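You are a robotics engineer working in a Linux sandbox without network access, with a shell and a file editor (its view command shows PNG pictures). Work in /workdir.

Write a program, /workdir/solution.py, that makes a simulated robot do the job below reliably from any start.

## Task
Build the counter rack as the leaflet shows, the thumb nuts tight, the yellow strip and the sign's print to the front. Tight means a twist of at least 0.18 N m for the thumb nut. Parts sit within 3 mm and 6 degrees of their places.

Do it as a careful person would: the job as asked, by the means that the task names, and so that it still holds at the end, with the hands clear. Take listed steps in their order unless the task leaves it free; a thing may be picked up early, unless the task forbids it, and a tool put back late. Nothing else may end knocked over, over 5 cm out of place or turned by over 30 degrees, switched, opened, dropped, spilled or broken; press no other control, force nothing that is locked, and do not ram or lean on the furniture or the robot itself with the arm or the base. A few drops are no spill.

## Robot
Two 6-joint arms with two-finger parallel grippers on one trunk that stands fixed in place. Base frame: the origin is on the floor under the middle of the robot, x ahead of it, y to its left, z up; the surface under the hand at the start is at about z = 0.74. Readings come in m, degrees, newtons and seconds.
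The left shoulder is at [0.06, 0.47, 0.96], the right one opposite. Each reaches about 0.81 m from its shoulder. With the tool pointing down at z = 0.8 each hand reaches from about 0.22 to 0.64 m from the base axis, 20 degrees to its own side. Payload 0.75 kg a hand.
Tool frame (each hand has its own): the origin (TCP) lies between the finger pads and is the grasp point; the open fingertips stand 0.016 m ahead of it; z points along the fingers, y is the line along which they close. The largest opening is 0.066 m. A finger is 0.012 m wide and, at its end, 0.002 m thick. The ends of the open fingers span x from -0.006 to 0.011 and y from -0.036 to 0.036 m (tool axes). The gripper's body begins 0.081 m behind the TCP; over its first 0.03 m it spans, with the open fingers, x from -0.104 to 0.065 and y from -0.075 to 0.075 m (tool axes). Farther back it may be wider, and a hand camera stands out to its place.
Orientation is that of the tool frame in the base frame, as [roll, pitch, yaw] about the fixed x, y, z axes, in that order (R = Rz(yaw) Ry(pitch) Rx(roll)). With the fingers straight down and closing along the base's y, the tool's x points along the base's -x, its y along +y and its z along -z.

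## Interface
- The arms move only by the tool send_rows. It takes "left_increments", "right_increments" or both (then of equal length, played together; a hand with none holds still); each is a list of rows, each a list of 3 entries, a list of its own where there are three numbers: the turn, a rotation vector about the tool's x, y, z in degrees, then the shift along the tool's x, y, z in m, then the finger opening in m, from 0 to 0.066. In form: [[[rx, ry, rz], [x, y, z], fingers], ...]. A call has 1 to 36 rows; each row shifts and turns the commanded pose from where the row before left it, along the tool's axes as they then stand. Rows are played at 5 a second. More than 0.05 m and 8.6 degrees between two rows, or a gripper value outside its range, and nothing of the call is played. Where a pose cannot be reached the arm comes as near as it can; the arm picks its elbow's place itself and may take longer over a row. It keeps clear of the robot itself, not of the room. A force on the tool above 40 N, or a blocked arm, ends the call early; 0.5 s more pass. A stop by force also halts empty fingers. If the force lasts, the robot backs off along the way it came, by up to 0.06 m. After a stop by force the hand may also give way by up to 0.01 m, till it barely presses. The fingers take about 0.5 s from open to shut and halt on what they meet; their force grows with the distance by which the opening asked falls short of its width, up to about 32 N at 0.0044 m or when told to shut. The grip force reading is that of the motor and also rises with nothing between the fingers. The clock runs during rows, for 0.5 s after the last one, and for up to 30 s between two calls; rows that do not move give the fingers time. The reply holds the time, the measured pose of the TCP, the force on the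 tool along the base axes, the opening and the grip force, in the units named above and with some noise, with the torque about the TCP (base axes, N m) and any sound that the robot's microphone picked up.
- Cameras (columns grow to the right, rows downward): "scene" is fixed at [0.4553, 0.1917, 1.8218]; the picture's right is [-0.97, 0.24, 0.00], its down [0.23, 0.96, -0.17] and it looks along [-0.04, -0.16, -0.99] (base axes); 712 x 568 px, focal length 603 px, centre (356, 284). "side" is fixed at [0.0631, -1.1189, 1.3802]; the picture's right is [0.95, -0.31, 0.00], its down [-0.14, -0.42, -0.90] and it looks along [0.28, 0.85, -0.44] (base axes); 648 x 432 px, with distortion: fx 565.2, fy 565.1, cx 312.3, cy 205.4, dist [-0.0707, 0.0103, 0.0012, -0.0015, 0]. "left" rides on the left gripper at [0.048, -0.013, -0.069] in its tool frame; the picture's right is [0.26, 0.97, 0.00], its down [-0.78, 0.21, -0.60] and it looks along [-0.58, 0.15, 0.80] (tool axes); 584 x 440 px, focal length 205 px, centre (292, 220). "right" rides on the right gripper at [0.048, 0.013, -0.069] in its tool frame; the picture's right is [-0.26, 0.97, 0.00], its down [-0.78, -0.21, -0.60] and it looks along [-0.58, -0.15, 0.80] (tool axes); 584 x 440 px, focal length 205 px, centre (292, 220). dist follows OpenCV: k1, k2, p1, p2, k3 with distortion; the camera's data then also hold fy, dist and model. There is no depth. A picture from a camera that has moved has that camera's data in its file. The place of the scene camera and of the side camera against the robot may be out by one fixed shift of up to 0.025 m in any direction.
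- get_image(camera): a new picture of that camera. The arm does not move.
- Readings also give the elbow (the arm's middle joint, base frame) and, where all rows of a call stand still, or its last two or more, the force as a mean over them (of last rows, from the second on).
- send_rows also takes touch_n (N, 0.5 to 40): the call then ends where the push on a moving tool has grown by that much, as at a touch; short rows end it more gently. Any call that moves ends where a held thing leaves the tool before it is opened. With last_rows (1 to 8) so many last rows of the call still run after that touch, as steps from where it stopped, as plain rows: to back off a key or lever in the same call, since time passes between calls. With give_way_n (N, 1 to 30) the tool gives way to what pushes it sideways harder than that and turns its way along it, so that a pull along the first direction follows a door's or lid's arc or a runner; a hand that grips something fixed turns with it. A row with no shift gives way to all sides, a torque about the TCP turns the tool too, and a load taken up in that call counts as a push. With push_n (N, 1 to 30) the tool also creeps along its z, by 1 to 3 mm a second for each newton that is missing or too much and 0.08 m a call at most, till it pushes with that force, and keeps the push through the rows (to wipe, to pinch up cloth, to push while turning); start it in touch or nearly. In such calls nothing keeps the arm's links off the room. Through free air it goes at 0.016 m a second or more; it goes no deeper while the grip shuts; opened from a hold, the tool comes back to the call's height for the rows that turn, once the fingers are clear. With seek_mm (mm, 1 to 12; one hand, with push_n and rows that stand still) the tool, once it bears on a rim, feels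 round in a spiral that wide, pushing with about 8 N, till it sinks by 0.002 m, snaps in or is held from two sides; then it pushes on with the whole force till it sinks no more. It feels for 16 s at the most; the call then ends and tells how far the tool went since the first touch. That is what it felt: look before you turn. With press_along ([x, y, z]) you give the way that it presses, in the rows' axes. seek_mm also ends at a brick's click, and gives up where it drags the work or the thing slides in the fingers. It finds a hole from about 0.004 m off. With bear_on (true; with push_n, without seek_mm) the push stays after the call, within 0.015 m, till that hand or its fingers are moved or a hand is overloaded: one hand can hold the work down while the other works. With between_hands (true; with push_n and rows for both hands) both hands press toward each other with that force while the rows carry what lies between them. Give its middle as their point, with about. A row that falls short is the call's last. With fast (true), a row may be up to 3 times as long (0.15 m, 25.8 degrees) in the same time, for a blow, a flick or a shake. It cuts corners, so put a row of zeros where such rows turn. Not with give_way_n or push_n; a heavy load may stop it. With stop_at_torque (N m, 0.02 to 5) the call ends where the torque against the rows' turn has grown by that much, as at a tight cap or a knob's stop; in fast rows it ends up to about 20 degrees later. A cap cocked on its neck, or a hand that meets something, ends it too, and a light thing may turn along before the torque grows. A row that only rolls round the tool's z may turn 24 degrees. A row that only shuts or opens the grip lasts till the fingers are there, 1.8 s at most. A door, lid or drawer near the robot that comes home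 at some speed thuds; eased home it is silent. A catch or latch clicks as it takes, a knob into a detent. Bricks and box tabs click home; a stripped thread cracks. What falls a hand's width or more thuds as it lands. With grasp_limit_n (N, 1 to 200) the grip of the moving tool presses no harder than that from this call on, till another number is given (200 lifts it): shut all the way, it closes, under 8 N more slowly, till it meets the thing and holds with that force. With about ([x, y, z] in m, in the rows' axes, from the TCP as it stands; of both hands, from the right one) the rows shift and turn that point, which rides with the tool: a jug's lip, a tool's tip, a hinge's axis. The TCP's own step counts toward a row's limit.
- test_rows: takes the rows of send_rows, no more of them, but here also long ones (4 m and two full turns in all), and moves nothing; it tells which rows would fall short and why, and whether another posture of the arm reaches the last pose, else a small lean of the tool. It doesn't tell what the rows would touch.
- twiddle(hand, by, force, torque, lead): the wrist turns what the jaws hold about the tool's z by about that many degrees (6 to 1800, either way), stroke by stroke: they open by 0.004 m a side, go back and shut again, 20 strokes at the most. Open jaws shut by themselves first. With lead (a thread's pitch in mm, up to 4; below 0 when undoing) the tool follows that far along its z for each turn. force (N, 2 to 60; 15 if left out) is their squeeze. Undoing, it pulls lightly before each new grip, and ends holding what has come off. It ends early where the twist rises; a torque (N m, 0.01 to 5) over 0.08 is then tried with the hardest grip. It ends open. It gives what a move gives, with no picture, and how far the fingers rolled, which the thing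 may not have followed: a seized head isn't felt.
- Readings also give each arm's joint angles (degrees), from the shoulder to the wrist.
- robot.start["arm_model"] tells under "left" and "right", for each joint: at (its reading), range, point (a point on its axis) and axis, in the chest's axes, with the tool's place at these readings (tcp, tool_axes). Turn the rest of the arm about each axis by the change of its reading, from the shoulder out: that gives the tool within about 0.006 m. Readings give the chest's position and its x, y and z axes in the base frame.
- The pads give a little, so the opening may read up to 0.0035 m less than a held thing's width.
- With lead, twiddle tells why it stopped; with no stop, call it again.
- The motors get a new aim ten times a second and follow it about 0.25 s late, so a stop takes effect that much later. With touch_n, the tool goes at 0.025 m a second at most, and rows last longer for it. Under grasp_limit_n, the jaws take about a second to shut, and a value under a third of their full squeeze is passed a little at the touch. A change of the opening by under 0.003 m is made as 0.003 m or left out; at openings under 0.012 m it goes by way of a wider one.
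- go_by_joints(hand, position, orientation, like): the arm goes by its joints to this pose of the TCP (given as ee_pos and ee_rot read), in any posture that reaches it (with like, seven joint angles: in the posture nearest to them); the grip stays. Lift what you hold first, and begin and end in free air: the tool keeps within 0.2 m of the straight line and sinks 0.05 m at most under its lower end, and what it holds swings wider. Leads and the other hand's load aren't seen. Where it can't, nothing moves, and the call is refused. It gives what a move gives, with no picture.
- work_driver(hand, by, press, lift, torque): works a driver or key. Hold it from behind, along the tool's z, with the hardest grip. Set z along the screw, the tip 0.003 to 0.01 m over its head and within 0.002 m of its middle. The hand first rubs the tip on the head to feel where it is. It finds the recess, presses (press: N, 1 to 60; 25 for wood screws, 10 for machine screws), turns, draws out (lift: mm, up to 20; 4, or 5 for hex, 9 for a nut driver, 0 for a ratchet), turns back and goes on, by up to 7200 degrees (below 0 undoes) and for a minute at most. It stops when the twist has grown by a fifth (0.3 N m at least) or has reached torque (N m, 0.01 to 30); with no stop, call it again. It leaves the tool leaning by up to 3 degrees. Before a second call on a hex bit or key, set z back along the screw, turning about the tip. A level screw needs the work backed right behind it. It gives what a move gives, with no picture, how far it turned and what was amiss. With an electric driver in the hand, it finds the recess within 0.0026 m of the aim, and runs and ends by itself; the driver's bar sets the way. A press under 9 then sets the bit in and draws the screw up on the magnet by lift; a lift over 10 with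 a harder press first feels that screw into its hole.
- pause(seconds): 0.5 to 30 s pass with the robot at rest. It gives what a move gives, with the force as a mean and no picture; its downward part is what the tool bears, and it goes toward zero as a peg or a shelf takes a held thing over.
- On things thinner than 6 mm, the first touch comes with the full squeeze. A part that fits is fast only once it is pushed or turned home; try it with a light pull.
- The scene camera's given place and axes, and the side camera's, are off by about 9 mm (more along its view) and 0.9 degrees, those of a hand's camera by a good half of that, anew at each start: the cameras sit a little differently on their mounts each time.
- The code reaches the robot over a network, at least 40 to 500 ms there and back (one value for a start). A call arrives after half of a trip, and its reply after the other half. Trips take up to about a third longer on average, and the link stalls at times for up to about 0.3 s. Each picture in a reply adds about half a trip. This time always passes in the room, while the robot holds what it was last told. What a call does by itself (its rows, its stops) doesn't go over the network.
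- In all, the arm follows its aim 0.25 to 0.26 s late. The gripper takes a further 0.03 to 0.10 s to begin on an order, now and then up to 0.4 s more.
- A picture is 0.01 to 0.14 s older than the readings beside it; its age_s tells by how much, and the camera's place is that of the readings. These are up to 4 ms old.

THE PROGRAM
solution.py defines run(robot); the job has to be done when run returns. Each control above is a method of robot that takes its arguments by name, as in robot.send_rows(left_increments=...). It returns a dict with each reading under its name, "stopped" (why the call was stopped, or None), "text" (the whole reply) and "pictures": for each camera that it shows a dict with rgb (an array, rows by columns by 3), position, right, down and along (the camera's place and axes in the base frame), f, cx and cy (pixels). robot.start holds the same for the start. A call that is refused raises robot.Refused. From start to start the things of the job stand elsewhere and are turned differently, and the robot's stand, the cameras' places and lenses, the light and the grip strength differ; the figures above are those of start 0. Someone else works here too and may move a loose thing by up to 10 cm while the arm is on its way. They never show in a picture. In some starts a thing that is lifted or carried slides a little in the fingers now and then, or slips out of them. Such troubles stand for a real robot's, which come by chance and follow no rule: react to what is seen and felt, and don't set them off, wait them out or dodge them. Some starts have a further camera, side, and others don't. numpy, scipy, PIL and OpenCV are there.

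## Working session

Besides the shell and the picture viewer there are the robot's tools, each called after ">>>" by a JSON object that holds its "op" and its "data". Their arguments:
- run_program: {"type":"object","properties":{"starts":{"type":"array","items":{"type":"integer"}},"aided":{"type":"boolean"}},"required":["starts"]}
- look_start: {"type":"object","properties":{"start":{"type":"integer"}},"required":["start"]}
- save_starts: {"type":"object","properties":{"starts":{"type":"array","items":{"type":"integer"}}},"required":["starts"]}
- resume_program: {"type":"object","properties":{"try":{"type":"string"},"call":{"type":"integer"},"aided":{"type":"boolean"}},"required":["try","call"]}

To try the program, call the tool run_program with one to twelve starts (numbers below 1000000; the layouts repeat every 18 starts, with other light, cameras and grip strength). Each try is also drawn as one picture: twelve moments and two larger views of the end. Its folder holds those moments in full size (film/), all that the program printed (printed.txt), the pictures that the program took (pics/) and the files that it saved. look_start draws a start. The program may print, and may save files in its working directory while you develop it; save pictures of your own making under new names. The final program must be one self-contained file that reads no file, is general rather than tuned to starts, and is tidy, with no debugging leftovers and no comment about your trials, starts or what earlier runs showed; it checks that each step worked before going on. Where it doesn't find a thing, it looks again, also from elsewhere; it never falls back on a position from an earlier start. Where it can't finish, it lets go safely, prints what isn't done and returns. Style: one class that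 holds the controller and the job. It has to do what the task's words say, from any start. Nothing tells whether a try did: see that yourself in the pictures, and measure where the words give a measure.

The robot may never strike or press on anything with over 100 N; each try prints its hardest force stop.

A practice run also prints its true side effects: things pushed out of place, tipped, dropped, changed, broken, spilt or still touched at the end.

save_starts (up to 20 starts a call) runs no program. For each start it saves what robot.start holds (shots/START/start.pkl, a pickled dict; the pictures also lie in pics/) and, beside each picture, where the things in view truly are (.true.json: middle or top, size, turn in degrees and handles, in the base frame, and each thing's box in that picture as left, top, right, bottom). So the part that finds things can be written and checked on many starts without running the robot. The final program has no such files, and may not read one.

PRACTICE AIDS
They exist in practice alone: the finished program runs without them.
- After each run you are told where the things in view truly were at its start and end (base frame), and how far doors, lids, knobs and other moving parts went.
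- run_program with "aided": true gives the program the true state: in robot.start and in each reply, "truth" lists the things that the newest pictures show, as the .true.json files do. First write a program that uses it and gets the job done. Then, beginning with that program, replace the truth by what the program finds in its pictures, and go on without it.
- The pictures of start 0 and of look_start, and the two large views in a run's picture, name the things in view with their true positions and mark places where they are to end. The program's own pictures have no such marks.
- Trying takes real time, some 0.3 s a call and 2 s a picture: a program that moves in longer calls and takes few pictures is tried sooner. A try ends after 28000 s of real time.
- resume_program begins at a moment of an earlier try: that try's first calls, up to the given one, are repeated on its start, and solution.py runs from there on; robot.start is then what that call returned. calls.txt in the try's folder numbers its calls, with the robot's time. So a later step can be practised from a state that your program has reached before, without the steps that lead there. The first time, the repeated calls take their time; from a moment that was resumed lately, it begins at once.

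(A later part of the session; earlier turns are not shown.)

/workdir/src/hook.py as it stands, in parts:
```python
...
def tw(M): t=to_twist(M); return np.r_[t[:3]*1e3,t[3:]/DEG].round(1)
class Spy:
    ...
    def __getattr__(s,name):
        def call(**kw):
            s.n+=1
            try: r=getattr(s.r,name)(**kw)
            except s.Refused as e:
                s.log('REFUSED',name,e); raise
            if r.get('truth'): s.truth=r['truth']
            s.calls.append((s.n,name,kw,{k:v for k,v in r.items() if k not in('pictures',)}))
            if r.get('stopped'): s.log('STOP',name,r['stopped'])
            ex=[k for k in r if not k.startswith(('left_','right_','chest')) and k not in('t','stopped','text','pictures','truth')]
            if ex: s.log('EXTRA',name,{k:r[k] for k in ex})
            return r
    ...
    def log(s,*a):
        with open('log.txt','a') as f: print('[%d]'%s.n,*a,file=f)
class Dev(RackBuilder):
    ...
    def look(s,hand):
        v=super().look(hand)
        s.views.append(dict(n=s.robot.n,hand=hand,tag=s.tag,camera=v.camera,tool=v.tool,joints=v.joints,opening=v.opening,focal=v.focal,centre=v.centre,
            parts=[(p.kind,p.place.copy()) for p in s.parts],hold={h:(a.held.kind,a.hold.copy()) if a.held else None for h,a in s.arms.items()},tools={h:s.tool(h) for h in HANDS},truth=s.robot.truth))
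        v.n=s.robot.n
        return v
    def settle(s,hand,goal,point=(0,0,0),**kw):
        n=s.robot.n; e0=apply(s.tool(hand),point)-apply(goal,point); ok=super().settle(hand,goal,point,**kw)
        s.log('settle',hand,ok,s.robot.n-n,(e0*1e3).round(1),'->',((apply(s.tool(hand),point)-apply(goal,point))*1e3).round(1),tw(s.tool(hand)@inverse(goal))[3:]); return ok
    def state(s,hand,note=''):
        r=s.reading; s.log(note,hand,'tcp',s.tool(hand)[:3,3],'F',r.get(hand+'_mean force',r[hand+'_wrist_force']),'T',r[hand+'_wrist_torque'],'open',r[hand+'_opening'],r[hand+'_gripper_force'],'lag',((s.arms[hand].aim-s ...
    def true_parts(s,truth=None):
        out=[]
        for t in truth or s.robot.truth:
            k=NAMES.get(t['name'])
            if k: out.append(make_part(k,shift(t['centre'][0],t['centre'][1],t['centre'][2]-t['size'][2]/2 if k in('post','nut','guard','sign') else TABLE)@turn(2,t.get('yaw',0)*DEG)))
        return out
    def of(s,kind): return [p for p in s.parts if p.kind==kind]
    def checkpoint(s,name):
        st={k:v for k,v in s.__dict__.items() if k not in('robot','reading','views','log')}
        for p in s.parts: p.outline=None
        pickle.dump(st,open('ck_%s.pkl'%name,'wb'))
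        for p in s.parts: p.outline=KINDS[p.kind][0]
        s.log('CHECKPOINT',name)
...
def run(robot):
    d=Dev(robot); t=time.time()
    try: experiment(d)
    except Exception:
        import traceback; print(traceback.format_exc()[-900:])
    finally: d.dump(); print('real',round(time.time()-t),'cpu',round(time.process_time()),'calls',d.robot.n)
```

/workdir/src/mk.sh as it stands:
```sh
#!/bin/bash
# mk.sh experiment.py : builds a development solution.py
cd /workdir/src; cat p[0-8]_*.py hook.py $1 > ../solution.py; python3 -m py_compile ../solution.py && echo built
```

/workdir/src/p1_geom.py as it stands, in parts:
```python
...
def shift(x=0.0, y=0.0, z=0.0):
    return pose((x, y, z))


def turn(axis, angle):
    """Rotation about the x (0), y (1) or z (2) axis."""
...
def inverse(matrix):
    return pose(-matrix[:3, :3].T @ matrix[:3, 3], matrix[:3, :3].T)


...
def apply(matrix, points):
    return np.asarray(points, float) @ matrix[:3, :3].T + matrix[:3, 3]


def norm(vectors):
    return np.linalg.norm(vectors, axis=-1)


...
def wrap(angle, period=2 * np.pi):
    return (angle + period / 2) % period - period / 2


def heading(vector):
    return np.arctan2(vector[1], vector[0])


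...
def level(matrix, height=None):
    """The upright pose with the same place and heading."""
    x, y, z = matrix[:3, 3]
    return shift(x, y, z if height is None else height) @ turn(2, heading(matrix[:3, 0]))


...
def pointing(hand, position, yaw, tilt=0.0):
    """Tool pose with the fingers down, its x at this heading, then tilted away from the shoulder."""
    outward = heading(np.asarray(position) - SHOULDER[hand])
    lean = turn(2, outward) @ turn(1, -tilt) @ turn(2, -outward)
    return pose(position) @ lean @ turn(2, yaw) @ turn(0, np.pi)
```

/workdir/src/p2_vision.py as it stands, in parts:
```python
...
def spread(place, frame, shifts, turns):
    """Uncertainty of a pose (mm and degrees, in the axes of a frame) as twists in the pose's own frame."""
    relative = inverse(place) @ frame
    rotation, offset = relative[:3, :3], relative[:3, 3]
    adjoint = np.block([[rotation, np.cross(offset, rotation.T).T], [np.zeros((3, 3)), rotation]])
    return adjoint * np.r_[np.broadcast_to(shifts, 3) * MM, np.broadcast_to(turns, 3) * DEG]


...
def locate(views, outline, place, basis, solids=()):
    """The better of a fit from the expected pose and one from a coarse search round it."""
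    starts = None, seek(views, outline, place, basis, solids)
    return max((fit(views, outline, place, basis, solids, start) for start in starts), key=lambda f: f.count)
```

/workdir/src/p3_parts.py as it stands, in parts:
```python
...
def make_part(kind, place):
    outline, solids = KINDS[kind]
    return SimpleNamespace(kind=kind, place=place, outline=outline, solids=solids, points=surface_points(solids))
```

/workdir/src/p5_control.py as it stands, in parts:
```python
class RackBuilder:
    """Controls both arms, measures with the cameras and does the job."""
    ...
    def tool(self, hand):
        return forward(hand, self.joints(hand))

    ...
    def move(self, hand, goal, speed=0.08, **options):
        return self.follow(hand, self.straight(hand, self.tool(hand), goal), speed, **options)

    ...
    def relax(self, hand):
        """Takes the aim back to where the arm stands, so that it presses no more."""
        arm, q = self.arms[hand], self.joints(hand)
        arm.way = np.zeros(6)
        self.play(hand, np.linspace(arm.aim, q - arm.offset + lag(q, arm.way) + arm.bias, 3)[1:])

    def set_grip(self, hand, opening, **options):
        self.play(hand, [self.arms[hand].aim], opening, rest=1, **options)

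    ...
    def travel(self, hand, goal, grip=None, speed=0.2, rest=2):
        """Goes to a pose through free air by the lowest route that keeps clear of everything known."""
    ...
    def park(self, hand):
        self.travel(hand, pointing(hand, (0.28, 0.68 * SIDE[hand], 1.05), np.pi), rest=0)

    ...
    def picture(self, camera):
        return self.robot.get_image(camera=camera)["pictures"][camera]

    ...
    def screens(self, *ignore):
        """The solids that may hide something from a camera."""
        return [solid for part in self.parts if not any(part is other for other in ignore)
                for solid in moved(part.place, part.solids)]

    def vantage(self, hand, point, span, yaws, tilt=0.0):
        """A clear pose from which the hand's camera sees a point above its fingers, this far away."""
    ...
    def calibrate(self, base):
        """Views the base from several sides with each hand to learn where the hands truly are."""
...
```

```bash
cd /workdir/src; cat >> hook.py <<'E'
def begin(s):
    for h in HANDS: s.park(h)
    s.picture('scene'); s.parts=s.true_parts(); s.truth0=s.robot.truth
    c=np.mean([p.place[:3,3] for p in s.of('post')],0)
    s.parts.append(make_part('leaflet',shift(c[0]+0.265,c[1]+0.285,TABLE)@turn(2,-np.pi/2)))
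    base=s.of('base')[0]; true=base.place.copy(); s.tag='cal'
    s.calibrate(base)
    print('base err',tw(inverse(true)@base.place))
    for h in HANDS: print(h,(s.arms[h].offset/DEG).round(2),tw(inverse(s.arms[h].rated_mount)@s.arms[h].mount))
    s.checkpoint('cal')
    return base
E
cat > x1.py <<'E'
def experiment(s):
    base=begin(s)
    def views(h,pt,specs,tag):
        s.tag=tag
        for roll,span,tilt in specs:
            inward=heading(SHOULDER[h]-pt)
            try: s.travel(h,s.vantage(h,pt,span,[inward+roll*DEG],tilt*DEG),OPEN); s.look(h)
            except RuntimeError as e: s.log(tag,roll,e)
    pan=s.of('pan')[0]
    views('left',pan.place[:3,3],[(0,.24,0),(80,.2,0),(150,.22,0),(-80,.2,0)],'pan')
    views('left',apply(pan.place,(0,.07,.02)),[(-140,.14,0),(-40,.14,0),(60,.14,0)],'slot')
    g=s.of('guard')[0]
    views('left',apply(g.place,(0,.01,.03)),[(0,.2,0),(0,.2,30),(90,.18,0),(-90,.18,0),(150,.2,0)],'guard')
    s.park('left')
    c=np.mean([p.place[:3,3] for p in s.of('post')],0)
    views('right',c+[-.04,0,.03],[(0,.27,0),(90,.26,0),(-90,.26,0),(150,.26,0),(0,.22,30)],'posts')
    for n in s.of('nut')[::3]: views('right',n.place[:3,3],[(0,.15,0),(-70,.16,20)],'nut')
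    s.park('right')
    # drag test
    h='left'; s.tag='drag'
    k=min(SOCKETS,key=lambda xy:norm(apply(base.place,(*xy,0))-SHOULDER[h])+2*apply(base.place,(*xy,0))[0])
    p=apply(base.place,(*k,0.034)); yaw=heading(base.place[:3,0]); yaw=yaw if np.sin(yaw)>0 else yaw+np.pi
    G=pointing(h,p,yaw)@shift(-0.003)
    s.travel(h,shift(z=0.03)@G,0.045); s.settle(h,shift(z=0.03)@G); s.look(h)
    s.move(h,G); s.settle(h,G); s.state(h,'at socket'); s.set_grip(h,0); s.state(h,'gripped'); s.look(h)
    hold=inverse(s.tool(h))@base.place
    goal=shift(c[0]-0.045-0.12,c[1]+0.285-0.02,base.place[2,3])@turn(2,-np.pi/2)
    if abs(wrap(heading(base.place[:3,0])+np.pi/2))>1.5: goal=shift(-0.04,-0.005)@base.place@turn(2,-50*DEG)
    s.move(h,goal@inverse(hold),0.06); s.state(h,'dragged'); s.settle(h,goal@inverse(hold),across=1.5*MM,along=3*MM,angle=2*DEG); s.state(h,'settled')
    s.relax(h); s.set_grip(h,0.045); s.move(h,shift(z=0.04)@s.tool(h)); base.place=goal
    s.travel(h,s.vantage(h,base.place[:3,3],0.25,[heading(SHOULDER[h]-base.place[:3,3])]),OPEN); v=s.look(h)
    f=locate([v],base.outline,base.place,np.hstack([spread(base.place,v.camera,1,.3),spread(base.place,base.place,(6,6,0),(0,0,3))]),s.screens(base))
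    print('dragged base off',tw(inverse(goal)@f.place),f.count,f.share,'vs truth',tw(inverse([p for p in s.true_parts() if p.kind=='base'][0].place)@f.place))
    base.place=level(f.place,base.place[2,3]); s.park(h); s.checkpoint('drag')
E
./mk.sh x1.py; cat > fake.py <<'E'
# crude offline stand-in for the robot: perfect motion, canned pictures (syntax checks only)
import numpy as np,pickle,json
from scipy.spatial.transform import Rotation as R
class Fake:
    Refused=ValueError
    def __init__(s,n=16):
        s.start=pickle.load(open(f'/workdir/shots/{n}/start.pkl','rb')); s.start['truth']=json.load(open(f'/workdir/shots/{n}/pics/000_scene.true.json'))['things']
        s.r={k:v for k,v in s.start.items() if k not in('pictures',)}; s.r['stopped']=None
    def send_rows(s,**kw):
        for h in('left','right'):
            p=np.array(s.r[h+'_ee_pos']); Q=R.from_euler('xyz',s.r[h+'_ee_rot'],degrees=True)
            for a,b,g in kw.get(h+'_increments',[]):
                assert np.linalg.norm(a)<8.6 and np.linalg.norm(b)<.05
                p=p+Q.apply(b); Q=Q*R.from_rotvec(a,degrees=True); s.r[h+'_opening']=g
            s.r[h+'_ee_pos']=list(p); s.r[h+'_ee_rot']=list(Q.as_euler('xyz',degrees=True))
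        return dict(s.r)
    def go_by_joints(s,hand,position,orientation): s.r[hand+'_ee_pos']=position; s.r[hand+'_ee_rot']=orientation; return dict(s.r)
    def get_image(s,camera):
        p=dict(s.start['pictures'][camera])
        if camera in('left','right'):
            f=lambda r:(np.array(r[camera+'_ee_pos']),R.from_euler('xyz',r[camera+'_ee_rot'],degrees=True))
            (a,A),(b,B)=f(s.start),f(s.r); D=B*A.inv()
            p['position']=b+D.apply(np.array(p['position'])-a)
            for k in('right','down','along'): p[k]=D.apply(np.array(p[k]))
        return dict(pictures={camera:p},truth=s.start['truth'])
E
mkdir -p /workdir/tmp/fk; cd /workdir/tmp/fk; rm -f log.txt; cat > t.py <<'E'
import sys; sys.path[:0]=['/workdir','/workdir/src']
import solution as S,fake
S.RackBuilder.calibrate0=S.RackBuilder.calibrate
def cal(s,base):
    L=S.locate
    def loc(v,o,p,b,so): f=L(v,o,p,b,so); f.place=p; f.share=1; f.count=100; return f
    S.locate=loc; s.calibrate0(base); S.locate=L
S.RackBuilder.calibrate=cal
S.run(fake.Fake(int(sys.argv[1])))
E
python3 t.py 16; tail -20 log.txt
```

```text
built
left 100 1 [0.]
left 100 1 [0. 0.]
left 100 1 [0. 0. 0.]
left 100 1 [0. 0. 0. 0.]
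right 100 1 [0. 0. 0. 0. 0.]
right 100 1 [0. 0. 0. 0. 0. 0.]
right 100 1 [0. 0. 0. 0. 0. 0. 0.]
right 100 1 [0. 0. 0. 0. 0. 0. 0. 0.]
base err [0.1 0.  0.  0.  0.  0.1]
left [ 0.    0.   -0.   -0.04 -0.02 -0.01] [-3.1  1.2 -1.3 -0.  -0.3  0. ]
right [ 0.01  0.   -0.   -0.03 -0.   -0.01] [-1.5  4.4  4.2 -0.1 -0.  -0.2]
dragged base off [19.7 -3.6 -1.1 -0.2 -0.  -3.8] 23 0.07692307692307693 vs truth [  39.7 -123.6   -1.1   -0.2   -0.    -3.8]
real 6 cpu 7 calls 91
[77] EXTRA send_rows {'arm_model': {'left': {'at': [43.0, 17.52, 0.0, 81.1, 0.1, 82.13, 42.86], 'range': [[-175.0, 175.0], [-104.0, 70.0], [0.0, 0.0], [2.0, 178.0], [-175.0, 175.0], [-105.0, 126.0], [-175.0, 175.0]], 'point': [[0.06, 0.47, -0.0481], [0.06, 0.47, 0.0], [0.06, 0.47, 0.0], [0.1676, 0.3697, 0.2681], [0.3122, 0.2348, 0.2381], [0.3845, 0.1674, 0.2231], [0.3834, 0.1682, 0.1184]], 'axis': [[0.0, 0.0, -1.0], [0.682, 0.7314, 0.0], [0.0, 0.0, 0.0], [0.682, 0.7314, 0.0], [-0.7231, 0.6742, 0.15], [0.6818, 0.7316, -0.0017], [0.0109, -0.0078, 0.9999]], 'slides': [False, False, False, False, False, False, False], 'tcp': [0.3824, 0.169, 0.0234], 'tool_axes': [[-0.9999, 0.0014, 0.0101], [0.0015, 1.0, 0.0078], [-0.0101, 0.0078, -0.9999]]}, 'right': {'at': [51.1, 12.59, 0.0, 81.33, 0.09, 86.74, 50.92], 'range': [[-175.0, 175.0], [-104.0, 70.0], [0.0, 0.0], [2.0, 178.0], [-175.0, 175.0], [-105.0, 126.0], [-175.0, 175.0]], 'point': [[0.06, -0.47, -0.048], [0.06, -0.47, 0.0], [0.06, -0.47, 0.0], [0.1376, -0.3739, 0.2798], [0.2629, -0.2186, 0.2661], [0.3255, -0.141, 0.2593], [0.3246, -0.1418, 0.1546]], 'axis': [[0.0, 0.0, 1.0], [-0.7782, 0.628, 0.0], [0.0, 0.0, 0.0], [-0.7782, 0.628, 0.0], [0.6265, 0.7764, -0.0683], [-0.7781, 0.6281, 0.0015], [-0.0084, -0.008, -0.9999]], 'slides': [False, False, False, False, False, False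, False], 'tcp': [0.3239, -0.1426, 0.0596], 'tool_axes': [[-1.0, -0.0022, 0.0076], [-0.0023, 1.0, -0.008], [-0.0076, -0.008, -0.9999]]}}}
[77] settle left False 8 [ 3.8 -6.3  6.8] -> [-1.  -4.4  0.1] [-0.4  0.  -0. ]
[79] EXTRA send_rows {'arm_model': {'left': {'at': [43.0, 17.52, 0.0, 81.1, 0.1, 82.13, 42.86], 'range': [[-175.0, 175.0], [-104.0, 70.0], [0.0, 0.0], [2.0, 178.0], [-175.0, 175.0], [-105.0, 126.0], [-175.0, 175.0]], 'point': [[0.06, 0.47, -0.0481], [0.06, 0.47, 0.0], [0.06, 0.47, 0.0], [0.1676, 0.3697, 0.2681], [0.3122, 0.2348, 0.2381], [0.3845, 0.1674, 0.2231], [0.3834, 0.1682, 0.1184]], 'axis': [[0.0, 0.0, -1.0], [0.682, 0.7314, 0.0], [0.0, 0.0, 0.0], [0.682, 0.7314, 0.0], [-0.7231, 0.6742, 0.15], [0.6818, 0.7316, -0.0017], [0.0109, -0.0078, 0.9999]], 'slides': [False, False, False, False, False, False, False], 'tcp': [0.3824, 0.169, 0.0234], 'tool_axes': [[-0.9999, 0.0014, 0.0101], [0.0015, 1.0, 0.0078], [-0.0101, 0.0078, -0.9999]]}, 'right': {'at': [51.1, 12.59, 0.0, 81.33, 0.09, 86.74, 50.92], 'range': [[-175.0, 175.0], [-104.0, 70.0], [0.0, 0.0], [2.0, 178.0], [-175.0, 175.0], [-105.0, 126.0], [-175.0, 175.0]], 'point': [[0.06, -0.47, -0.048], [0.06, -0.47, 0.0], [0.06, -0.47, 0.0], [0.1376, -0.3739, 0.2798], [0.2629, -0.2186, 0.2661], [0.3255, -0.141, 0.2593], [0.3246, -0.1418, 0.1546]], 'axis': [[0.0, 0.0, 1.0], [-0.7782, 0.628, 0.0], [0.0, 0.0, 0.0], [-0.7782, 0.628, 0.0], [0.6265, 0.7764, -0.0683], [-0.7781, 0.6281, 0.0015], [-0.0084, -0.008, -0.9999]], 'slides': [False, False, False, False, False, False, False], 'tcp': [0.3239, -0.1426, 0.0596], 'tool_axes': [[-1.0, -0.0022, 0.0076], [-0.0023, 1.0, -0.008], [-0.0076, -0.008, -0.9999]]}}}
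[80] EXTRA send_rows {'arm_model': {'left': {'at': [43.0, 17.52, 0.0, 81.1, 0.1, 82.13, 42.86], 'range': [[-175.0, 175.0], [-104.0, 70.0], [0.0, 0.0], [2.0, 178.0], [-175.0, 175.0], [-105.0, 126.0], [-175.0, 175.0]], 'point': [[0.06, 0.47, -0.0481], [0.06, 0.47, 0.0], [0.06, 0.47, 0.0], [0.1676, 0.3697, 0.2681], [0.3122, 0.2348, 0.2381], [0.3845, 0.1674, 0.2231], [0.3834, 0.1682, 0.1184]], 'axis': [[0.0, 0.0, -1.0], [0.682, 0.7314, 0.0], [0.0, 0.0, 0.0], [0.682, 0.7314, 0.0], [-0.7231, 0.6742, 0.15], [0.6818, 0.7316, -0.0017], [0.0109, -0.0078, 0.9999]], 'slides': [False, False, False, False, False, False, False], 'tcp': [0.3824, 0.169, 0.0234], 'tool_axes': [[-0.9999, 0.0014, 0.0101], [0.0015, 1.0, 0.0078], [-0.0101, 0.0078, -0.9999]]}, 'right': {'at': [51.1, 12.59, 0.0, 81.33, 0.09, 86.74, 50.92], 'range': [[-175.0, 175.0], [-104.0, 70.0], [0.0, 0.0], [2.0, 178.0], [-175.0, 175.0], [-105.0, 126.0], [-175.0, 175.0]], 'point': [[0.06, -0.47, -0.048], [0.06, -0.47, 0.0], [0.06, -0.47, 0.0], [0.1376, -0.3739, 0.2798], [0.2629, -0.2186, 0.2661], [0.3255, -0.141, 0.2593], [0.3246, -0.1418, 0.1546]], 'axis': [[0.0, 0.0, 1.0], [-0.7782, 0.628, 0.0], [0.0, 0.0, 0.0], [-0.7782, 0.628, 0.0], [0.6265, 0.7764, -0.0683], [-0.7781, 0.6281, 0.0015], [-0.0084, -0.008, -0.9999]], 'slides': [False, False, False, False, False, False, False], 'tcp': [0.3239, -0.1426, 0.0596], 'tool_axes': [[-1.0, -0.0022, 0.0076], [-0.0023, 1.0, -0.008], [-0.0076, -0.008, -0.9999]]}}}
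[81] EXTRA send_rows {'arm_model': {'left': {'at': [43.0, 17.52, 0.0, 81.1, 0.1, 82.13, 42.86], 'range': [[-175.0, 175.0], [-104.0, 70.0], [0.0, 0.0], [2.0, 178.0], [-175.0, 175.0], [-105.0, 126.0], [-175.0, 175.0]], 'point': [[0.06, 0.47, -0.0481], [0.06, 0.47, 0.0], [0.06, 0.47, 0.0], [0.1676, 0.3697, 0.2681], [0.3122, 0.2348, 0.2381], [0.3845, 0.1674, 0.2231], [0.3834, 0.1682, 0.1184]], 'axis': [[0.0, 0.0, -1.0], [0.682, 0.7314, 0.0], [0.0, 0.0, 0.0], [0.682, 0.7314, 0.0], [-0.7231, 0.6742, 0.15], [0.6818, 0.7316, -0.0017], [0.0109, -0.0078, 0.9999]], 'slides': [False, False, False, False, False, False, False], 'tcp': [0.3824, 0.169, 0.0234], 'tool_axes': [[-0.9999, 0.0014, 0.0101], [0.0015, 1.0, 0.0078], [-0.0101, 0.0078, -0.9999]]}, 'right': {'at': [51.1, 12.59, 0.0, 81.33, 0.09, 86.74, 50.92], 'range': [[-175.0, 175.0], [-104.0, 70.0], [0.0, 0.0], [2.0, 178.0], [-175.0, 175.0], [-105.0, 126.0], [-175.0, 175.0]], 'point': [[0.06, -0.47, -0.048], [0.06, -0.47, 0.0], [0.06, -0.47, 0.0], [0.1376, -0.3739, 0.2798], [0.2629, -0.2186, 0.2661], [0.3255, -0.141, 0.2593], [0.3246, -0.1418, 0.1546]], 'axis': [[0.0, 0.0, 1.0], [-0.7782, 0.628, 0.0], [0.0, 0.0, 0.0], [-0.7782, 0.628, 0.0], [0.6265, 0.7764, -0.0683], [-0.7781, 0.6281, 0.0015], [-0.0084, -0.008, -0.9999]], 'slides': [False, False, False, False, False, False, False], 'tcp': [0.3239, -0.1426, 0.0596], 'tool_axes': [[-1.0, -0.0022, 0.0076], [-0.0023, 1.0, -0.008], [-0.0076, -0.008, -0.9999]]}}}
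[81] settle left True 2 [-2.2  7.6 -4.7] -> [ 0.   0.  -0.3] [-0.  -0.1 -0. ]
[81] at socket left tcp [0.4399 0.1219 0.7737] F [-0.3, -0.2, 1.3] T [0.01, 0.05, -0.03] open 0.045 0.0 lag [-0.  0.  0.  0. -0. -0.]
[82] EXTRA send_rows {'arm_model': {'left': {'at': [43.0, 17.52, 0.0, 81.1, 0.1, 82.13, 42.86], 'range': [[-175.0, 175.0], [-104.0, 70.0], [0.0, 0.0], [2.0, 178.0], [-175.0, 175.0], [-105.0, 126.0], [-175.0, 175.0]], 'point': [[0.06, 0.47, -0.0481], [0.06, 0.47, 0.0], [0.06, 0.47, 0.0], [0.1676, 0.3697, 0.2681], [0.3122, 0.2348, 0.2381], [0.3845, 0.1674, 0.2231], [0.3834, 0.1682, 0.1184]], 'axis': [[0.0, 0.0, -1.0], [0.682, 0.7314, 0.0], [0.0, 0.0, 0.0], [0.682, 0.7314, 0.0], [-0.7231, 0.6742, 0.15], [0.6818, 0.7316, -0.0017], [0.0109, -0.0078, 0.9999]], 'slides': [False, False, False, False, False, False, False], 'tcp': [0.3824, 0.169, 0.0234], 'tool_axes': [[-0.9999, 0.0014, 0.0101], [0.0015, 1.0, 0.0078], [-0.0101, 0.0078, -0.9999]]}, 'right': {'at': [51.1, 12.59, 0.0, 81.33, 0.09, 86.74, 50.92], 'range': [[-175.0, 175.0], [-104.0, 70.0], [0.0, 0.0], [2.0, 178.0], [-175.0, 175.0], [-105.0, 126.0], [-175.0, 175.0]], 'point': [[0.06, -0.47, -0.048], [0.06, -0.47, 0.0], [0.06, -0.47, 0.0], [0.1376, -0.3739, 0.2798], [0.2629, -0.2186, 0.2661], [0.3255, -0.141, 0.2593], [0.3246, -0.1418, 0.1546]], 'axis': [[0.0, 0.0, 1.0], [-0.7782, 0.628, 0.0], [0.0, 0.0, 0.0], [-0.7782, 0.628, 0.0], [0.6265, 0.7764, -0.0683], [-0.7781, 0.6281, 0.0015], [-0.0084, -0.008, -0.9999]], 'slides': [False, False, False, False, False, False, False], 'tcp': [0.3239, -0.1426, 0.0596], 'tool_axes': [[-1.0, -0.0022, 0.0076], [-0.0023, 1.0, -0.008], [-0.0076, -0.008, -0.9999]]}}}
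[82] gripped left tcp [0.4399 0.1219 0.7737] F [-0.3, -0.2, 1.3] T [0.01, 0.05, -0.03] open 0.0 0.0 lag [-0.  0.  0.  0. -0. -0.]
[84] EXTRA send_rows {'arm_model': {'left': {'at': [43.0, 17.52, 0.0, 81.1, 0.1, 82.13, 42.86], 'range': [[-175.0, 175.0], [-104.0, 70.0], [0.0, 0.0], [2.0, 178.0], [-175.0, 175.0], [-105.0, 126.0], [-175.0, 175.0]], 'point': [[0.06, 0.47, -0.0481], [0.06, 0.47, 0.0], [0.06, 0.47, 0.0], [0.1676, 0.3697, 0.2681], [0.3122, 0.2348, 0.2381], [0.3845, 0.1674, 0.2231], [0.3834, 0.1682, 0.1184]], 'axis': [[0.0, 0.0, -1.0], [0.682, 0.7314, 0.0], [0.0, 0.0, 0.0], [0.682, 0.7314, 0.0], [-0.7231, 0.6742, 0.15], [0.6818, 0.7316, -0.0017], [0.0109, -0.0078, 0.9999]], 'slides': [False, False, False, False, False, False, False], 'tcp': [0.3824, 0.169, 0.0234], 'tool_axes': [[-0.9999, 0.0014, 0.0101], [0.0015, 1.0, 0.0078], [-0.0101, 0.0078, -0.9999]]}, 'right': {'at': [51.1, 12.59, 0.0, 81.33, 0.09, 86.74, 50.92], 'range': [[-175.0, 175.0], [-104.0, 70.0], [0.0, 0.0], [2.0, 178.0], [-175.0, 175.0], [-105.0, 126.0], [-175.0, 175.0]], 'point': [[0.06, -0.47, -0.048], [0.06, -0.47, 0.0], [0.06, -0.47, 0.0], [0.1376, -0.3739, 0.2798], [0.2629, -0.2186, 0.2661], [0.3255, -0.141, 0.2593], [0.3246, -0.1418, 0.1546]], 'axis': [[0.0, 0.0, 1.0], [-0.7782, 0.628, 0.0], [0.0, 0.0, 0.0], [-0.7782, 0.628, 0.0], [0.6265, 0.7764, -0.0683], [-0.7781, 0.6281, 0.0015], [-0.0084, -0.008, -0.9999]], 'slides': [False, False, False, False, False, False, False], 'tcp': [0.3239, -0.1426, 0.0596], 'tool_axes': [[-1.0, -0.0022, 0.0076], [-0.0023, 1.0, -0.008], [-0.0076, -0.008, -0.9999]]}}}
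[84] dragged left tcp [0.3203 0.1019 0.789 ] F [-0.3, -0.2, 1.3] T [0.01, 0.05, -0.03] open 0.0 0.0 lag [-0.  0.  0.  0. -0. -0.]
[85] EXTRA send_rows {'arm_model': {'left': {'at': [43.0, 17.52, 0.0, 81.1, 0.1, 82.13, 42.86], 'range': [[-175.0, 175.0], [-104.0, 70.0], [0.0, 0.0], [2.0, 178.0], [-175.0, 175.0], [-105.0, 126.0], [-175.0, 175.0]], 'point': [[0.06, 0.47, -0.0481], [0.06, 0.47, 0.0], [0.06, 0.47, 0.0], [0.1676, 0.3697, 0.2681], [0.3122, 0.2348, 0.2381], [0.3845, 0.1674, 0.2231], [0.3834, 0.1682, 0.1184]], 'axis': [[0.0, 0.0, -1.0], [0.682, 0.7314, 0.0], [0.0, 0.0, 0.0], [0.682, 0.7314, 0.0], [-0.7231, 0.6742, 0.15], [0.6818, 0.7316, -0.0017], [0.0109, -0.0078, 0.9999]], 'slides': [False, False, False, False, False, False, False], 'tcp': [0.3824, 0.169, 0.0234], 'tool_axes': [[-0.9999, 0.0014, 0.0101], [0.0015, 1.0, 0.0078], [-0.0101, 0.0078, -0.9999]]}, 'right': {'at': [51.1, 12.59, 0.0, 81.33, 0.09, 86.74, 50.92], 'range': [[-175.0, 175.0], [-104.0, 70.0], [0.0, 0.0], [2.0, 178.0], [-175.0, 175.0], [-105.0, 126.0], [-175.0, 175.0]], 'point': [[0.06, -0.47, -0.048], [0.06, -0.47, 0.0], [0.06, -0.47, 0.0], [0.1376, -0.3739, 0.2798], [0.2629, -0.2186, 0.2661], [0.3255, -0.141, 0.2593], [0.3246, -0.1418, 0.1546]], 'axis': [[0.0, 0.0, 1.0], [-0.7782, 0.628, 0.0], [0.0, 0.0, 0.0], [-0.7782, 0.628, 0.0], [0.6265, 0.7764, -0.0683], [-0.7781, 0.6281, 0.0015], [-0.0084, -0.008, -0.9999]], 'slides': [False, False, False, False, False, False, False], 'tcp': [0.3239, -0.1426, 0.0596], 'tool_axes': [[-1.0, -0.0022, 0.0076], [-0.0023, 1.0, -0.008], [-0.0076, -0.008, -0.9999]]}}}
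[85] settle left True 1 [ 0.3 -0.1 15.3] -> [0.1 0.1 0.9] [-0.9 -0.7 -0. ]
[85] settled left tcp [0.3202 0.1022 0.7746] F [-0.3, -0.2, 1.3] T [0.01, 0.05, -0.03] open 0.0 0.0 lag [-0.  0.  0.  0. -0. -0.]
[86] EXTRA send_rows {'arm_model': {'left': {'at': [43.0, 17.52, 0.0, 81.1, 0.1, 82.13, 42.86], 'range': [[-175.0, 175.0], [-104.0, 70.0], [0.0, 0.0], [2.0, 178.0], [-175.0, 175.0], [-105.0, 126.0], [-175.0, 175.0]], 'point': [[0.06, 0.47, -0.0481], [0.06, 0.47, 0.0], [0.06, 0.47, 0.0], [0.1676, 0.3697, 0.2681], [0.3122, 0.2348, 0.2381], [0.3845, 0.1674, 0.2231], [0.3834, 0.1682, 0.1184]], 'axis': [[0.0, 0.0, -1.0], [0.682, 0.7314, 0.0], [0.0, 0.0, 0.0], [0.682, 0.7314, 0.0], [-0.7231, 0.6742, 0.15], [0.6818, 0.7316, -0.0017], [0.0109, -0.0078, 0.9999]], 'slides': [False, False, False, False, False, False, False], 'tcp': [0.3824, 0.169, 0.0234], 'tool_axes': [[-0.9999, 0.0014, 0.0101], [0.0015, 1.0, 0.0078], [-0.0101, 0.0078, -0.9999]]}, 'right': {'at': [51.1, 12.59, 0.0, 81.33, 0.09, 86.74, 50.92], 'range': [[-175.0, 175.0], [-104.0, 70.0], [0.0, 0.0], [2.0, 178.0], [-175.0, 175.0], [-105.0, 126.0], [-175.0, 175.0]], 'point': [[0.06, -0.47, -0.048], [0.06, -0.47, 0.0], [0.06, -0.47, 0.0], [0.1376, -0.3739, 0.2798], [0.2629, -0.2186, 0.2661], [0.3255, -0.141, 0.2593], [0.3246, -0.1418, 0.1546]], 'axis': [[0.0, 0.0, 1.0], [-0.7782, 0.628, 0.0], [0.0, 0.0, 0.0], [-0.7782, 0.628, 0.0], [0.6265, 0.7764, -0.0683], [-0.7781, 0.6281, 0.0015], [-0.0084, -0.008, -0.9999]], 'slides': [False, False, False, False, False, False, False], 'tcp': [0.3239, -0.1426, 0.0596], 'tool_axes': [[-1.0, -0.0022, 0.0076], [-0.0023, 1.0, -0.008], [-0.0076, -0.008, -0.9999]]}}}
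[87] EXTRA send_rows {'arm_model': {'left': {'at': [43.0, 17.52, 0.0, 81.1, 0.1, 82.13, 42.86], 'range': [[-175.0, 175.0], [-104.0, 70.0], [0.0, 0.0], [2.0, 178.0], [-175.0, 175.0], [-105.0, 126.0], [-175.0, 175.0]], 'point': [[0.06, 0.47, -0.0481], [0.06, 0.47, 0.0], [0.06, 0.47, 0.0], [0.1676, 0.3697, 0.2681], [0.3122, 0.2348, 0.2381], [0.3845, 0.1674, 0.2231], [0.3834, 0.1682, 0.1184]], 'axis': [[0.0, 0.0, -1.0], [0.682, 0.7314, 0.0], [0.0, 0.0, 0.0], [0.682, 0.7314, 0.0], [-0.7231, 0.6742, 0.15], [0.6818, 0.7316, -0.0017], [0.0109, -0.0078, 0.9999]], 'slides': [False, False, False, False, False, False, False], 'tcp': [0.3824, 0.169, 0.0234], 'tool_axes': [[-0.9999, 0.0014, 0.0101], [0.0015, 1.0, 0.0078], [-0.0101, 0.0078, -0.9999]]}, 'right': {'at': [51.1, 12.59, 0.0, 81.33, 0.09, 86.74, 50.92], 'range': [[-175.0, 175.0], [-104.0, 70.0], [0.0, 0.0], [2.0, 178.0], [-175.0, 175.0], [-105.0, 126.0], [-175.0, 175.0]], 'point': [[0.06, -0.47, -0.048], [0.06, -0.47, 0.0], [0.06, -0.47, 0.0], [0.1376, -0.3739, 0.2798], [0.2629, -0.2186, 0.2661], [0.3255, -0.141, 0.2593], [0.3246, -0.1418, 0.1546]], 'axis': [[0.0, 0.0, 1.0], [-0.7782, 0.628, 0.0], [0.0, 0.0, 0.0], [-0.7782, 0.628, 0.0], [0.6265, 0.7764, -0.0683], [-0.7781, 0.6281, 0.0015], [-0.0084, -0.008, -0.9999]], 'slides': [False, False, False, False, False, False, False], 'tcp': [0.3239, -0.1426, 0.0596], 'tool_axes': [[-1.0, -0.0022, 0.0076], [-0.0023, 1.0, -0.008], [-0.0076, -0.008, -0.9999]]}}}
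[88] EXTRA send_rows {'arm_model': {'left': {'at': [43.0, 17.52, 0.0, 81.1, 0.1, 82.13, 42.86], 'range': [[-175.0, 175.0], [-104.0, 70.0], [0.0, 0.0], [2.0, 178.0], [-175.0, 175.0], [-105.0, 126.0], [-175.0, 175.0]], 'point': [[0.06, 0.47, -0.0481], [0.06, 0.47, 0.0], [0.06, 0.47, 0.0], [0.1676, 0.3697, 0.2681], [0.3122, 0.2348, 0.2381], [0.3845, 0.1674, 0.2231], [0.3834, 0.1682, 0.1184]], 'axis': [[0.0, 0.0, -1.0], [0.682, 0.7314, 0.0], [0.0, 0.0, 0.0], [0.682, 0.7314, 0.0], [-0.7231, 0.6742, 0.15], [0.6818, 0.7316, -0.0017], [0.0109, -0.0078, 0.9999]], 'slides': [False, False, False, False, False, False, False], 'tcp': [0.3824, 0.169, 0.0234], 'tool_axes': [[-0.9999, 0.0014, 0.0101], [0.0015, 1.0, 0.0078], [-0.0101, 0.0078, -0.9999]]}, 'right': {'at': [51.1, 12.59, 0.0, 81.33, 0.09, 86.74, 50.92], 'range': [[-175.0, 175.0], [-104.0, 70.0], [0.0, 0.0], [2.0, 178.0], [-175.0, 175.0], [-105.0, 126.0], [-175.0, 175.0]], 'point': [[0.06, -0.47, -0.048], [0.06, -0.47, 0.0], [0.06, -0.47, 0.0], [0.1376, -0.3739, 0.2798], [0.2629, -0.2186, 0.2661], [0.3255, -0.141, 0.2593], [0.3246, -0.1418, 0.1546]], 'axis': [[0.0, 0.0, 1.0], [-0.7782, 0.628, 0.0], [0.0, 0.0, 0.0], [-0.7782, 0.628, 0.0], [0.6265, 0.7764, -0.0683], [-0.7781, 0.6281, 0.0015], [-0.0084, -0.008, -0.9999]], 'slides': [False, False, False, False, False, False, False], 'tcp': [0.3239, -0.1426, 0.0596], 'tool_axes': [[-1.0, -0.0022, 0.0076], [-0.0023, 1.0, -0.008], [-0.0076, -0.008, -0.9999]]}}}
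[89] EXTRA send_rows {'arm_model': {'left': {'at': [43.0, 17.52, 0.0, 81.1, 0.1, 82.13, 42.86], 'range': [[-175.0, 175.0], [-104.0, 70.0], [0.0, 0.0], [2.0, 178.0], [-175.0, 175.0], [-105.0, 126.0], [-175.0, 175.0]], 'point': [[0.06, 0.47, -0.0481], [0.06, 0.47, 0.0], [0.06, 0.47, 0.0], [0.1676, 0.3697, 0.2681], [0.3122, 0.2348, 0.2381], [0.3845, 0.1674, 0.2231], [0.3834, 0.1682, 0.1184]], 'axis': [[0.0, 0.0, -1.0], [0.682, 0.7314, 0.0], [0.0, 0.0, 0.0], [0.682, 0.7314, 0.0], [-0.7231, 0.6742, 0.15], [0.6818, 0.7316, -0.0017], [0.0109, -0.0078, 0.9999]], 'slides': [False, False, False, False, False, False, False], 'tcp': [0.3824, 0.169, 0.0234], 'tool_axes': [[-0.9999, 0.0014, 0.0101], [0.0015, 1.0, 0.0078], [-0.0101, 0.0078, -0.9999]]}, 'right': {'at': [51.1, 12.59, 0.0, 81.33, 0.09, 86.74, 50.92], 'range': [[-175.0, 175.0], [-104.0, 70.0], [0.0, 0.0], [2.0, 178.0], [-175.0, 175.0], [-105.0, 126.0], [-175.0, 175.0]], 'point': [[0.06, -0.47, -0.048], [0.06, -0.47, 0.0], [0.06, -0.47, 0.0], [0.1376, -0.3739, 0.2798], [0.2629, -0.2186, 0.2661], [0.3255, -0.141, 0.2593], [0.3246, -0.1418, 0.1546]], 'axis': [[0.0, 0.0, 1.0], [-0.7782, 0.628, 0.0], [0.0, 0.0, 0.0], [-0.7782, 0.628, 0.0], [0.6265, 0.7764, -0.0683], [-0.7781, 0.6281, 0.0015], [-0.0084, -0.008, -0.9999]], 'slides': [False, False, False, False, False, False, False], 'tcp': [0.3239, -0.1426, 0.0596], 'tool_axes': [[-1.0, -0.0022, 0.0076], [-0.0023, 1.0, -0.008], [-0.0076, -0.008, -0.9999]]}}}
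[91] EXTRA send_rows {'arm_model': {'left': {'at': [43.0, 17.52, 0.0, 81.1, 0.1, 82.13, 42.86], 'range': [[-175.0, 175.0], [-104.0, 70.0], [0.0, 0.0], [2.0, 178.0], [-175.0, 175.0], [-105.0, 126.0], [-175.0, 175.0]], 'point': [[0.06, 0.47, -0.0481], [0.06, 0.47, 0.0], [0.06, 0.47, 0.0], [0.1676, 0.3697, 0.2681], [0.3122, 0.2348, 0.2381], [0.3845, 0.1674, 0.2231], [0.3834, 0.1682, 0.1184]], 'axis': [[0.0, 0.0, -1.0], [0.682, 0.7314, 0.0], [0.0, 0.0, 0.0], [0.682, 0.7314, 0.0], [-0.7231, 0.6742, 0.15], [0.6818, 0.7316, -0.0017], [0.0109, -0.0078, 0.9999]], 'slides': [False, False, False, False, False, False, False], 'tcp': [0.3824, 0.169, 0.0234], 'tool_axes': [[-0.9999, 0.0014, 0.0101], [0.0015, 1.0, 0.0078], [-0.0101, 0.0078, -0.9999]]}, 'right': {'at': [51.1, 12.59, 0.0, 81.33, 0.09, 86.74, 50.92], 'range': [[-175.0, 175.0], [-104.0, 70.0], [0.0, 0.0], [2.0, 178.0], [-175.0, 175.0], [-105.0, 126.0], [-175.0, 175.0]], 'point': [[0.06, -0.47, -0.048], [0.06, -0.47, 0.0], [0.06, -0.47, 0.0], [0.1376, -0.3739, 0.2798], [0.2629, -0.2186, 0.2661], [0.3255, -0.141, 0.2593], [0.3246, -0.1418, 0.1546]], 'axis': [[0.0, 0.0, 1.0], [-0.7782, 0.628, 0.0], [0.0, 0.0, 0.0], [-0.7782, 0.628, 0.0], [0.6265, 0.7764, -0.0683], [-0.7781, 0.6281, 0.0015], [-0.0084, -0.008, -0.9999]], 'slides': [False, False, False, False, False, False, False], 'tcp': [0.3239, -0.1426, 0.0596], 'tool_axes': [[-1.0, -0.0022, 0.0076], [-0.0023, 1.0, -0.008], [-0.0076, -0.008, -0.9999]]}}}
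[91] CHECKPOINT drag
```

```bash
cd /workdir/src; sed -i "s/if k not in('pictures',)}; s.r\['stopped'\]/if k not in('pictures','arm_model')}; s.r['stopped']/" fake.py; sed -i "s/s.log('EXTRA',name,{k:r\[k\] for k in ex})/s.log('EXTRA',name,str({k:r[k] for k in ex})[:300])/" hook.py; ./mk.sh x1.py
```

```text
built
```

>>> {"op": "run_program", "data": {"starts": [16,2,0,10], "aided": true}}

```text
start 16: the program ran to its end; ended at 199 s after 89 calls; force stops 0; side effects: none; picture: runs/007_start16/film.png
truly, at the start (base frame, m): rack base middle [0.488, 0.03, 0.759], turned -90.0 degrees; top pan middle [0.401, 0.394, 0.751], turned -91.0 degrees; rack post middle [0.533, -0.171, 0.819], turned -90.0 degrees; rack post middle [0.533, -0.227, 0.819], turned -90.0 degrees; rack post middle [0.533, -0.283, 0.819], turned -90.0 degrees; rack post middle [0.533, -0.339, 0.819], turned -90.0 degrees; wire guard middle [0.555, 0.31, 0.779], turned -90.0 degrees; price sign middle [0.608, 0.31, 0.787], turned -90.0 degrees; thumb nut middle [0.448, -0.171, 0.765], turned 90.0 degrees; thumb nut middle [0.459, -0.217, 0.765], turned -172.0 degrees; thumb nut middle [0.457, -0.284, 0.765], turned 144.0 degrees; thumb nut middle [0.448, -0.339, 0.765], turned 90.0 degrees; sign board middle [0.58, 0.31, 0.757], turned -90.0 degrees; post board middle [0.488, -0.255, 0.752], turned -90.0 degrees
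truly, at the end (base frame, m): rack base middle [0.411, 0.043, 0.759], turned -58.0 degrees; top pan middle [0.401, 0.394, 0.751], turned -91.0 degrees; rack post middle [0.533, -0.171, 0.819], turned -90.0 degrees; rack post middle [0.533, -0.227, 0.819], turned -90.0 degrees; rack post middle [0.533, -0.283, 0.819], turned -90.0 degrees; rack post middle [0.533, -0.339, 0.819], turned -90.0 degrees; wire guard middle [0.555, 0.31, 0.779], turned -90.0 degrees; price sign middle [0.608, 0.31, 0.787], turned -90.0 degrees; thumb nut middle [0.448, -0.171, 0.765], turned 90.0 degrees; thumb nut middle [0.459, -0.217, 0.765], turned -172.0 degrees; thumb nut middle [0.457, -0.284, 0.765], turned 144.0 degrees; thumb nut middle [0.448, -0.339, 0.765], turned 90.0 degrees
left 303 0.97 [0.1]
left 264 1.0 [0.9 0.8]
left 217 0.95 [1.1 1.  1. ]
left 255 0.92 [1.3 0.9 1.2 1. ]
right 283 0.99 [1.3 0.9 1.3 1.  0.2]
right 232 0.94 [1.3 0.9 1.3 1.  0.4 0.4]
right 221 0.98 [1.2 0.9 1.3 1.  0.6 0.5 0.8]
right 258 0.95 [1.2 0.9 1.3 1.  1.1 0.5 0.7 0.9]
base err [-3.2  2.4  0.3  0.   0.   1.7]
left [ 0.94 -0.19  0.19 -1.28  0.5   0.29] [-3.2  0.5 -1.1 -0.1 -0.3 -0.1]
right [ 0.96  0.33 -0.4  -1.89 -1.5  -0.01] [-1.2  4.7  4.8 -0.   0.1 -0.1]
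dragged base off [-19.6   2.5  -0.8  -0.1   0.3   5.2] 46 0.17898832684824903 vs truth [-10.1 -41.4  -0.5   0.    0.3 -26.8]
real 192 cpu 7 calls 89

start 2: the program ran to its end; ended at 209 s after 96 calls; force stops 0; side effects: none; picture: runs/007_start2/film.png
truly, at the start (base frame, m): rack base middle [0.468, 0.025, 0.759], turned 90.0 degrees; top pan middle [0.458, 0.314, 0.751], turned -104.0 degrees; rack post middle [0.582, -0.176, 0.819], turned -90.0 degrees; rack post middle [0.582, -0.232, 0.819], turned -90.0 degrees; rack post middle [0.582, -0.287, 0.819], turned -90.0 degrees; rack post middle [0.581, -0.343, 0.819], turned -90.0 degrees; wire guard middle [0.619, 0.36, 0.779], turned -94.0 degrees; price sign middle [0.672, 0.356, 0.787], turned -94.0 degrees; thumb nut middle [0.515, -0.172, 0.765], turned 161.0 degrees; thumb nut middle [0.497, -0.231, 0.765], turned 90.0 degrees; thumb nut middle [0.504, -0.28, 0.765], turned -108.0 degrees; thumb nut middle [0.503, -0.358, 0.765], turned -37.0 degrees
truly, at the end (base frame, m): rack base middle [0.497, 0.018, 0.759], turned 75.0 degrees; top pan middle [0.458, 0.314, 0.751], turned -104.0 degrees; rack post middle [0.582, -0.176, 0.819], turned -90.0 degrees; rack post middle [0.582, -0.232, 0.819], turned -90.0 degrees; rack post middle [0.582, -0.287, 0.819], turned -90.0 degrees; rack post middle [0.581, -0.343, 0.819], turned -90.0 degrees; wire guard middle [0.619, 0.36, 0.779], turned -94.0 degrees; price sign middle [0.672, 0.356, 0.787], turned -94.0 degrees; thumb nut middle [0.515, -0.172, 0.765], turned 161.0 degrees; thumb nut middle [0.497, -0.231, 0.765], turned 90.0 degrees; thumb nut middle [0.504, -0.28, 0.765], turned -108.0 degrees; thumb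 nut middle [0.503, -0.358, 0.765], turned -37.0 degrees
left 301 0.96 [0.1]
left 265 0.96 [1.2 1.2]
left 208 0.98 [1.4 0.9 0.9]
left 249 0.97 [1.9 0.6 1.1 1.6]
right 294 0.95 [2.1 0.7 1.  1.7 0.2]
right 252 0.94 [1.8 0.6 1.2 1.6 1.2 1.2]
right 147 0.95 [1.7 0.6 1.3 1.6 1.  1.4 0.8]
right 221 0.91 [1.6 0.6 1.3 1.5 1.3 1.2 1.2 1.2]
base err [-3.6  3.6 -0.2  0.   0.   0.7]
left [ 0.4  -0.07  0.09 -2.16  0.41  2.63] [-0.4  1.6 -1.4 -0.6 -0.2  0.2]
right [-1.67 -0.55  0.64  3.44  2.22  3.79] [ 8.1  7.2  6.1 -0.1  0.3  0. ]
dragged base off [ 7.1  0.   1.1 -0.1 -0.2 -0.2] 51 0.16612377850162866 vs truth [-14.5  65.7   1.   -0.2  -0.1 -34.5]
real 211 cpu 7 calls 96

start 0: the program ran to its end; ended at 197 s after 87 calls; force stops 0; side effects: none; picture: runs/007_start0/film.png
truly, at the start (base frame, m): rack base middle [0.438, 0.03, 0.759], turned -90.0 degrees; top pan middle [0.345, 0.331, 0.751], turned 97.0 degrees; rack post middle [0.483, -0.171, 0.819], turned -90.0 degrees; rack post middle [0.483, -0.227, 0.819], turned -90.0 degrees; rack post middle [0.483, -0.283, 0.819], turned -90.0 degrees; rack post middle [0.483, -0.339, 0.819], turned -90.0 degrees; wire guard middle [0.502, 0.315, 0.779], turned -97.0 degrees; price sign middle [0.554, 0.308, 0.787], turned -97.0 degrees; thumb nut middle [0.377, -0.127, 0.757], turned -148.0 degrees; thumb nut middle [0.398, -0.227, 0.765], turned 90.0 degrees; thumb nut middle [0.398, -0.283, 0.765], turned 90.0 degrees; thumb nut middle [0.359, -0.423, 0.755], turned 85.0 degrees; post board middle [0.438, -0.255, 0.752], turned -90.0 degrees; sign board middle [0.526, 0.312, 0.757], turned -97.0 degrees
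truly, at the end (base frame, m): rack base middle [0.361, 0.043, 0.759], turned -56.0 degrees; top pan middle [0.345, 0.331, 0.751], turned 97.0 degrees; rack post middle [0.483, -0.171, 0.819], turned -90.0 degrees; rack post middle [0.483, -0.227, 0.819], turned -90.0 degrees; rack post middle [0.483, -0.283, 0.819], turned -90.0 degrees; rack post middle [0.483, -0.339, 0.819], turned -90.0 degrees; wire guard middle [0.502, 0.315, 0.779], turned -97.0 degrees; price sign middle [0.554, 0.308, 0.787], turned -97.0 degrees; thumb nut middle [0.377, -0.127, 0.757], turned -148.0 degrees; thumb nut middle [0.398, -0.227, 0.765], turned 90.0 degrees; thumb nut middle [0.398, -0.283, 0.765], turned 90.0 degrees; thumb nut middle [0.359, -0.423, 0.755], turned 85.0 degrees
left 279 0.99 [0.1]
left 255 0.99 [0.8 0.7]
left 214 0.97 [1.  0.8 1. ]
left 266 0.97 [0.9 0.8 1.4 1.4]
right 320 0.94 [0.8 0.8 1.5 1.4 0.2]
right 259 0.95 [0.8 0.8 1.6 1.4 1.  0.9]
right 234 0.95 [0.7 0.9 1.7 1.4 0.7 1.2 1.1]
right 264 0.93 [0.7 0.9 1.7 1.4 0.8 1.5 1.4 1. ]
base err [-3.8  2.5 -0.2  0.   0.   0.4]
left [ 1.3  -0.52  0.89 -1.92  0.12  1.47] [-1.   4.3  6.3  0.1 -0.3 -0. ]
right [-0.42 -0.17 -0.3   2.34 -0.92 -0.64] [ 0.7 -6.8 -2.6 -0.  -0.3  0.1]
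dragged base off [-0.3 -1.1  0.1 -0.  -0.   0.6] 22 0.10091743119266056 vs truth [  2.5 -54.9  -0.1  -0.   -0.  -33.4]
real 195 cpu 7 calls 87

start 10: the program ran to its end; ended at 209 s after 94 calls; force stops 0; side effects: none; picture: runs/007_start10/film.png
truly, at the start (base frame, m): rack base middle [0.538, 0.08, 0.759], turned -90.0 degrees; top pan middle [0.454, 0.426, 0.751], turned -85.0 degrees; rack post middle [0.583, -0.121, 0.819], turned -90.0 degrees; rack post middle [0.583, -0.177, 0.819], turned -90.0 degrees; rack post middle [0.583, -0.233, 0.819], turned -90.0 degrees; rack post middle [0.583, -0.289, 0.819], turned -90.0 degrees; wire guard middle [0.605, 0.385, 0.779], turned -91.0 degrees; price sign middle [0.658, 0.384, 0.787], turned -91.0 degrees; thumb nut middle [0.509, -0.125, 0.765], turned -80.0 degrees; thumb nut middle [0.498, -0.177, 0.765], turned 90.0 degrees; thumb nut middle [0.498, -0.233, 0.765], turned 90.0 degrees; thumb nut middle [0.498, -0.289, 0.765], turned 90.0 degrees
truly, at the end (base frame, m): rack base middle [0.465, 0.091, 0.759], turned -55.0 degrees; top pan middle [0.454, 0.426, 0.751], turned -85.0 degrees; rack post middle [0.583, -0.121, 0.819], turned -90.0 degrees; rack post middle [0.583, -0.177, 0.819], turned -90.0 degrees; rack post middle [0.583, -0.233, 0.819], turned -90.0 degrees; rack post middle [0.583, -0.289, 0.819], turned -90.0 degrees; wire guard middle [0.605, 0.385, 0.779], turned -91.0 degrees; price sign middle [0.658, 0.384, 0.787], turned -91.0 degrees; thumb nut middle [0.509, -0.125, 0.765], turned -80.0 degrees; thumb nut middle [0.498, -0.177, 0.765], turned 90.0 degrees; thumb nut middle [0.498, -0.233, 0.765], turned 90.0 degrees; thumb nut middle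 [0.498, -0.289, 0.765], turned 90.0 degrees
left 344 0.99 [0.1]
left 264 0.99 [0.4 0.5]
left 231 0.97 [0.5 0.7 0.5]
left 255 0.92 [0.7 0.7 0.8 1.3]
right 315 0.97 [0.6 0.8 1.  1.3 0.4]
right 237 0.96 [0.6 0.8 0.9 1.3 0.8 0.7]
right 230 0.98 [0.6 0.7 0.9 1.3 1.3 0.8 1.6]
right 257 0.92 [0.6 0.7 0.9 1.3 1.3 0.8 1.7 0.5]
base err [-11.3   0.8   0.1   0.    0.    0.9]
left [ 1.69 -0.33  0.65 -0.94  2.24  1.2 ] [-5.  -0.7 -6.3 -0.2  0.5 -0.6]
right [ 0.62 -0.08  0.31  1.36 -3.85 -2.77] [-4.   7.1 -7.6 -0.3 -0.   0.1]
dragged base off [-25.1  13.2  -1.4  -0.    0.4   3.2] 47 0.16376306620209058 vs truth [-14.6 -31.   -1.3   0.1   0.4 -31.8]
real 201 cpu 7 calls 94
```

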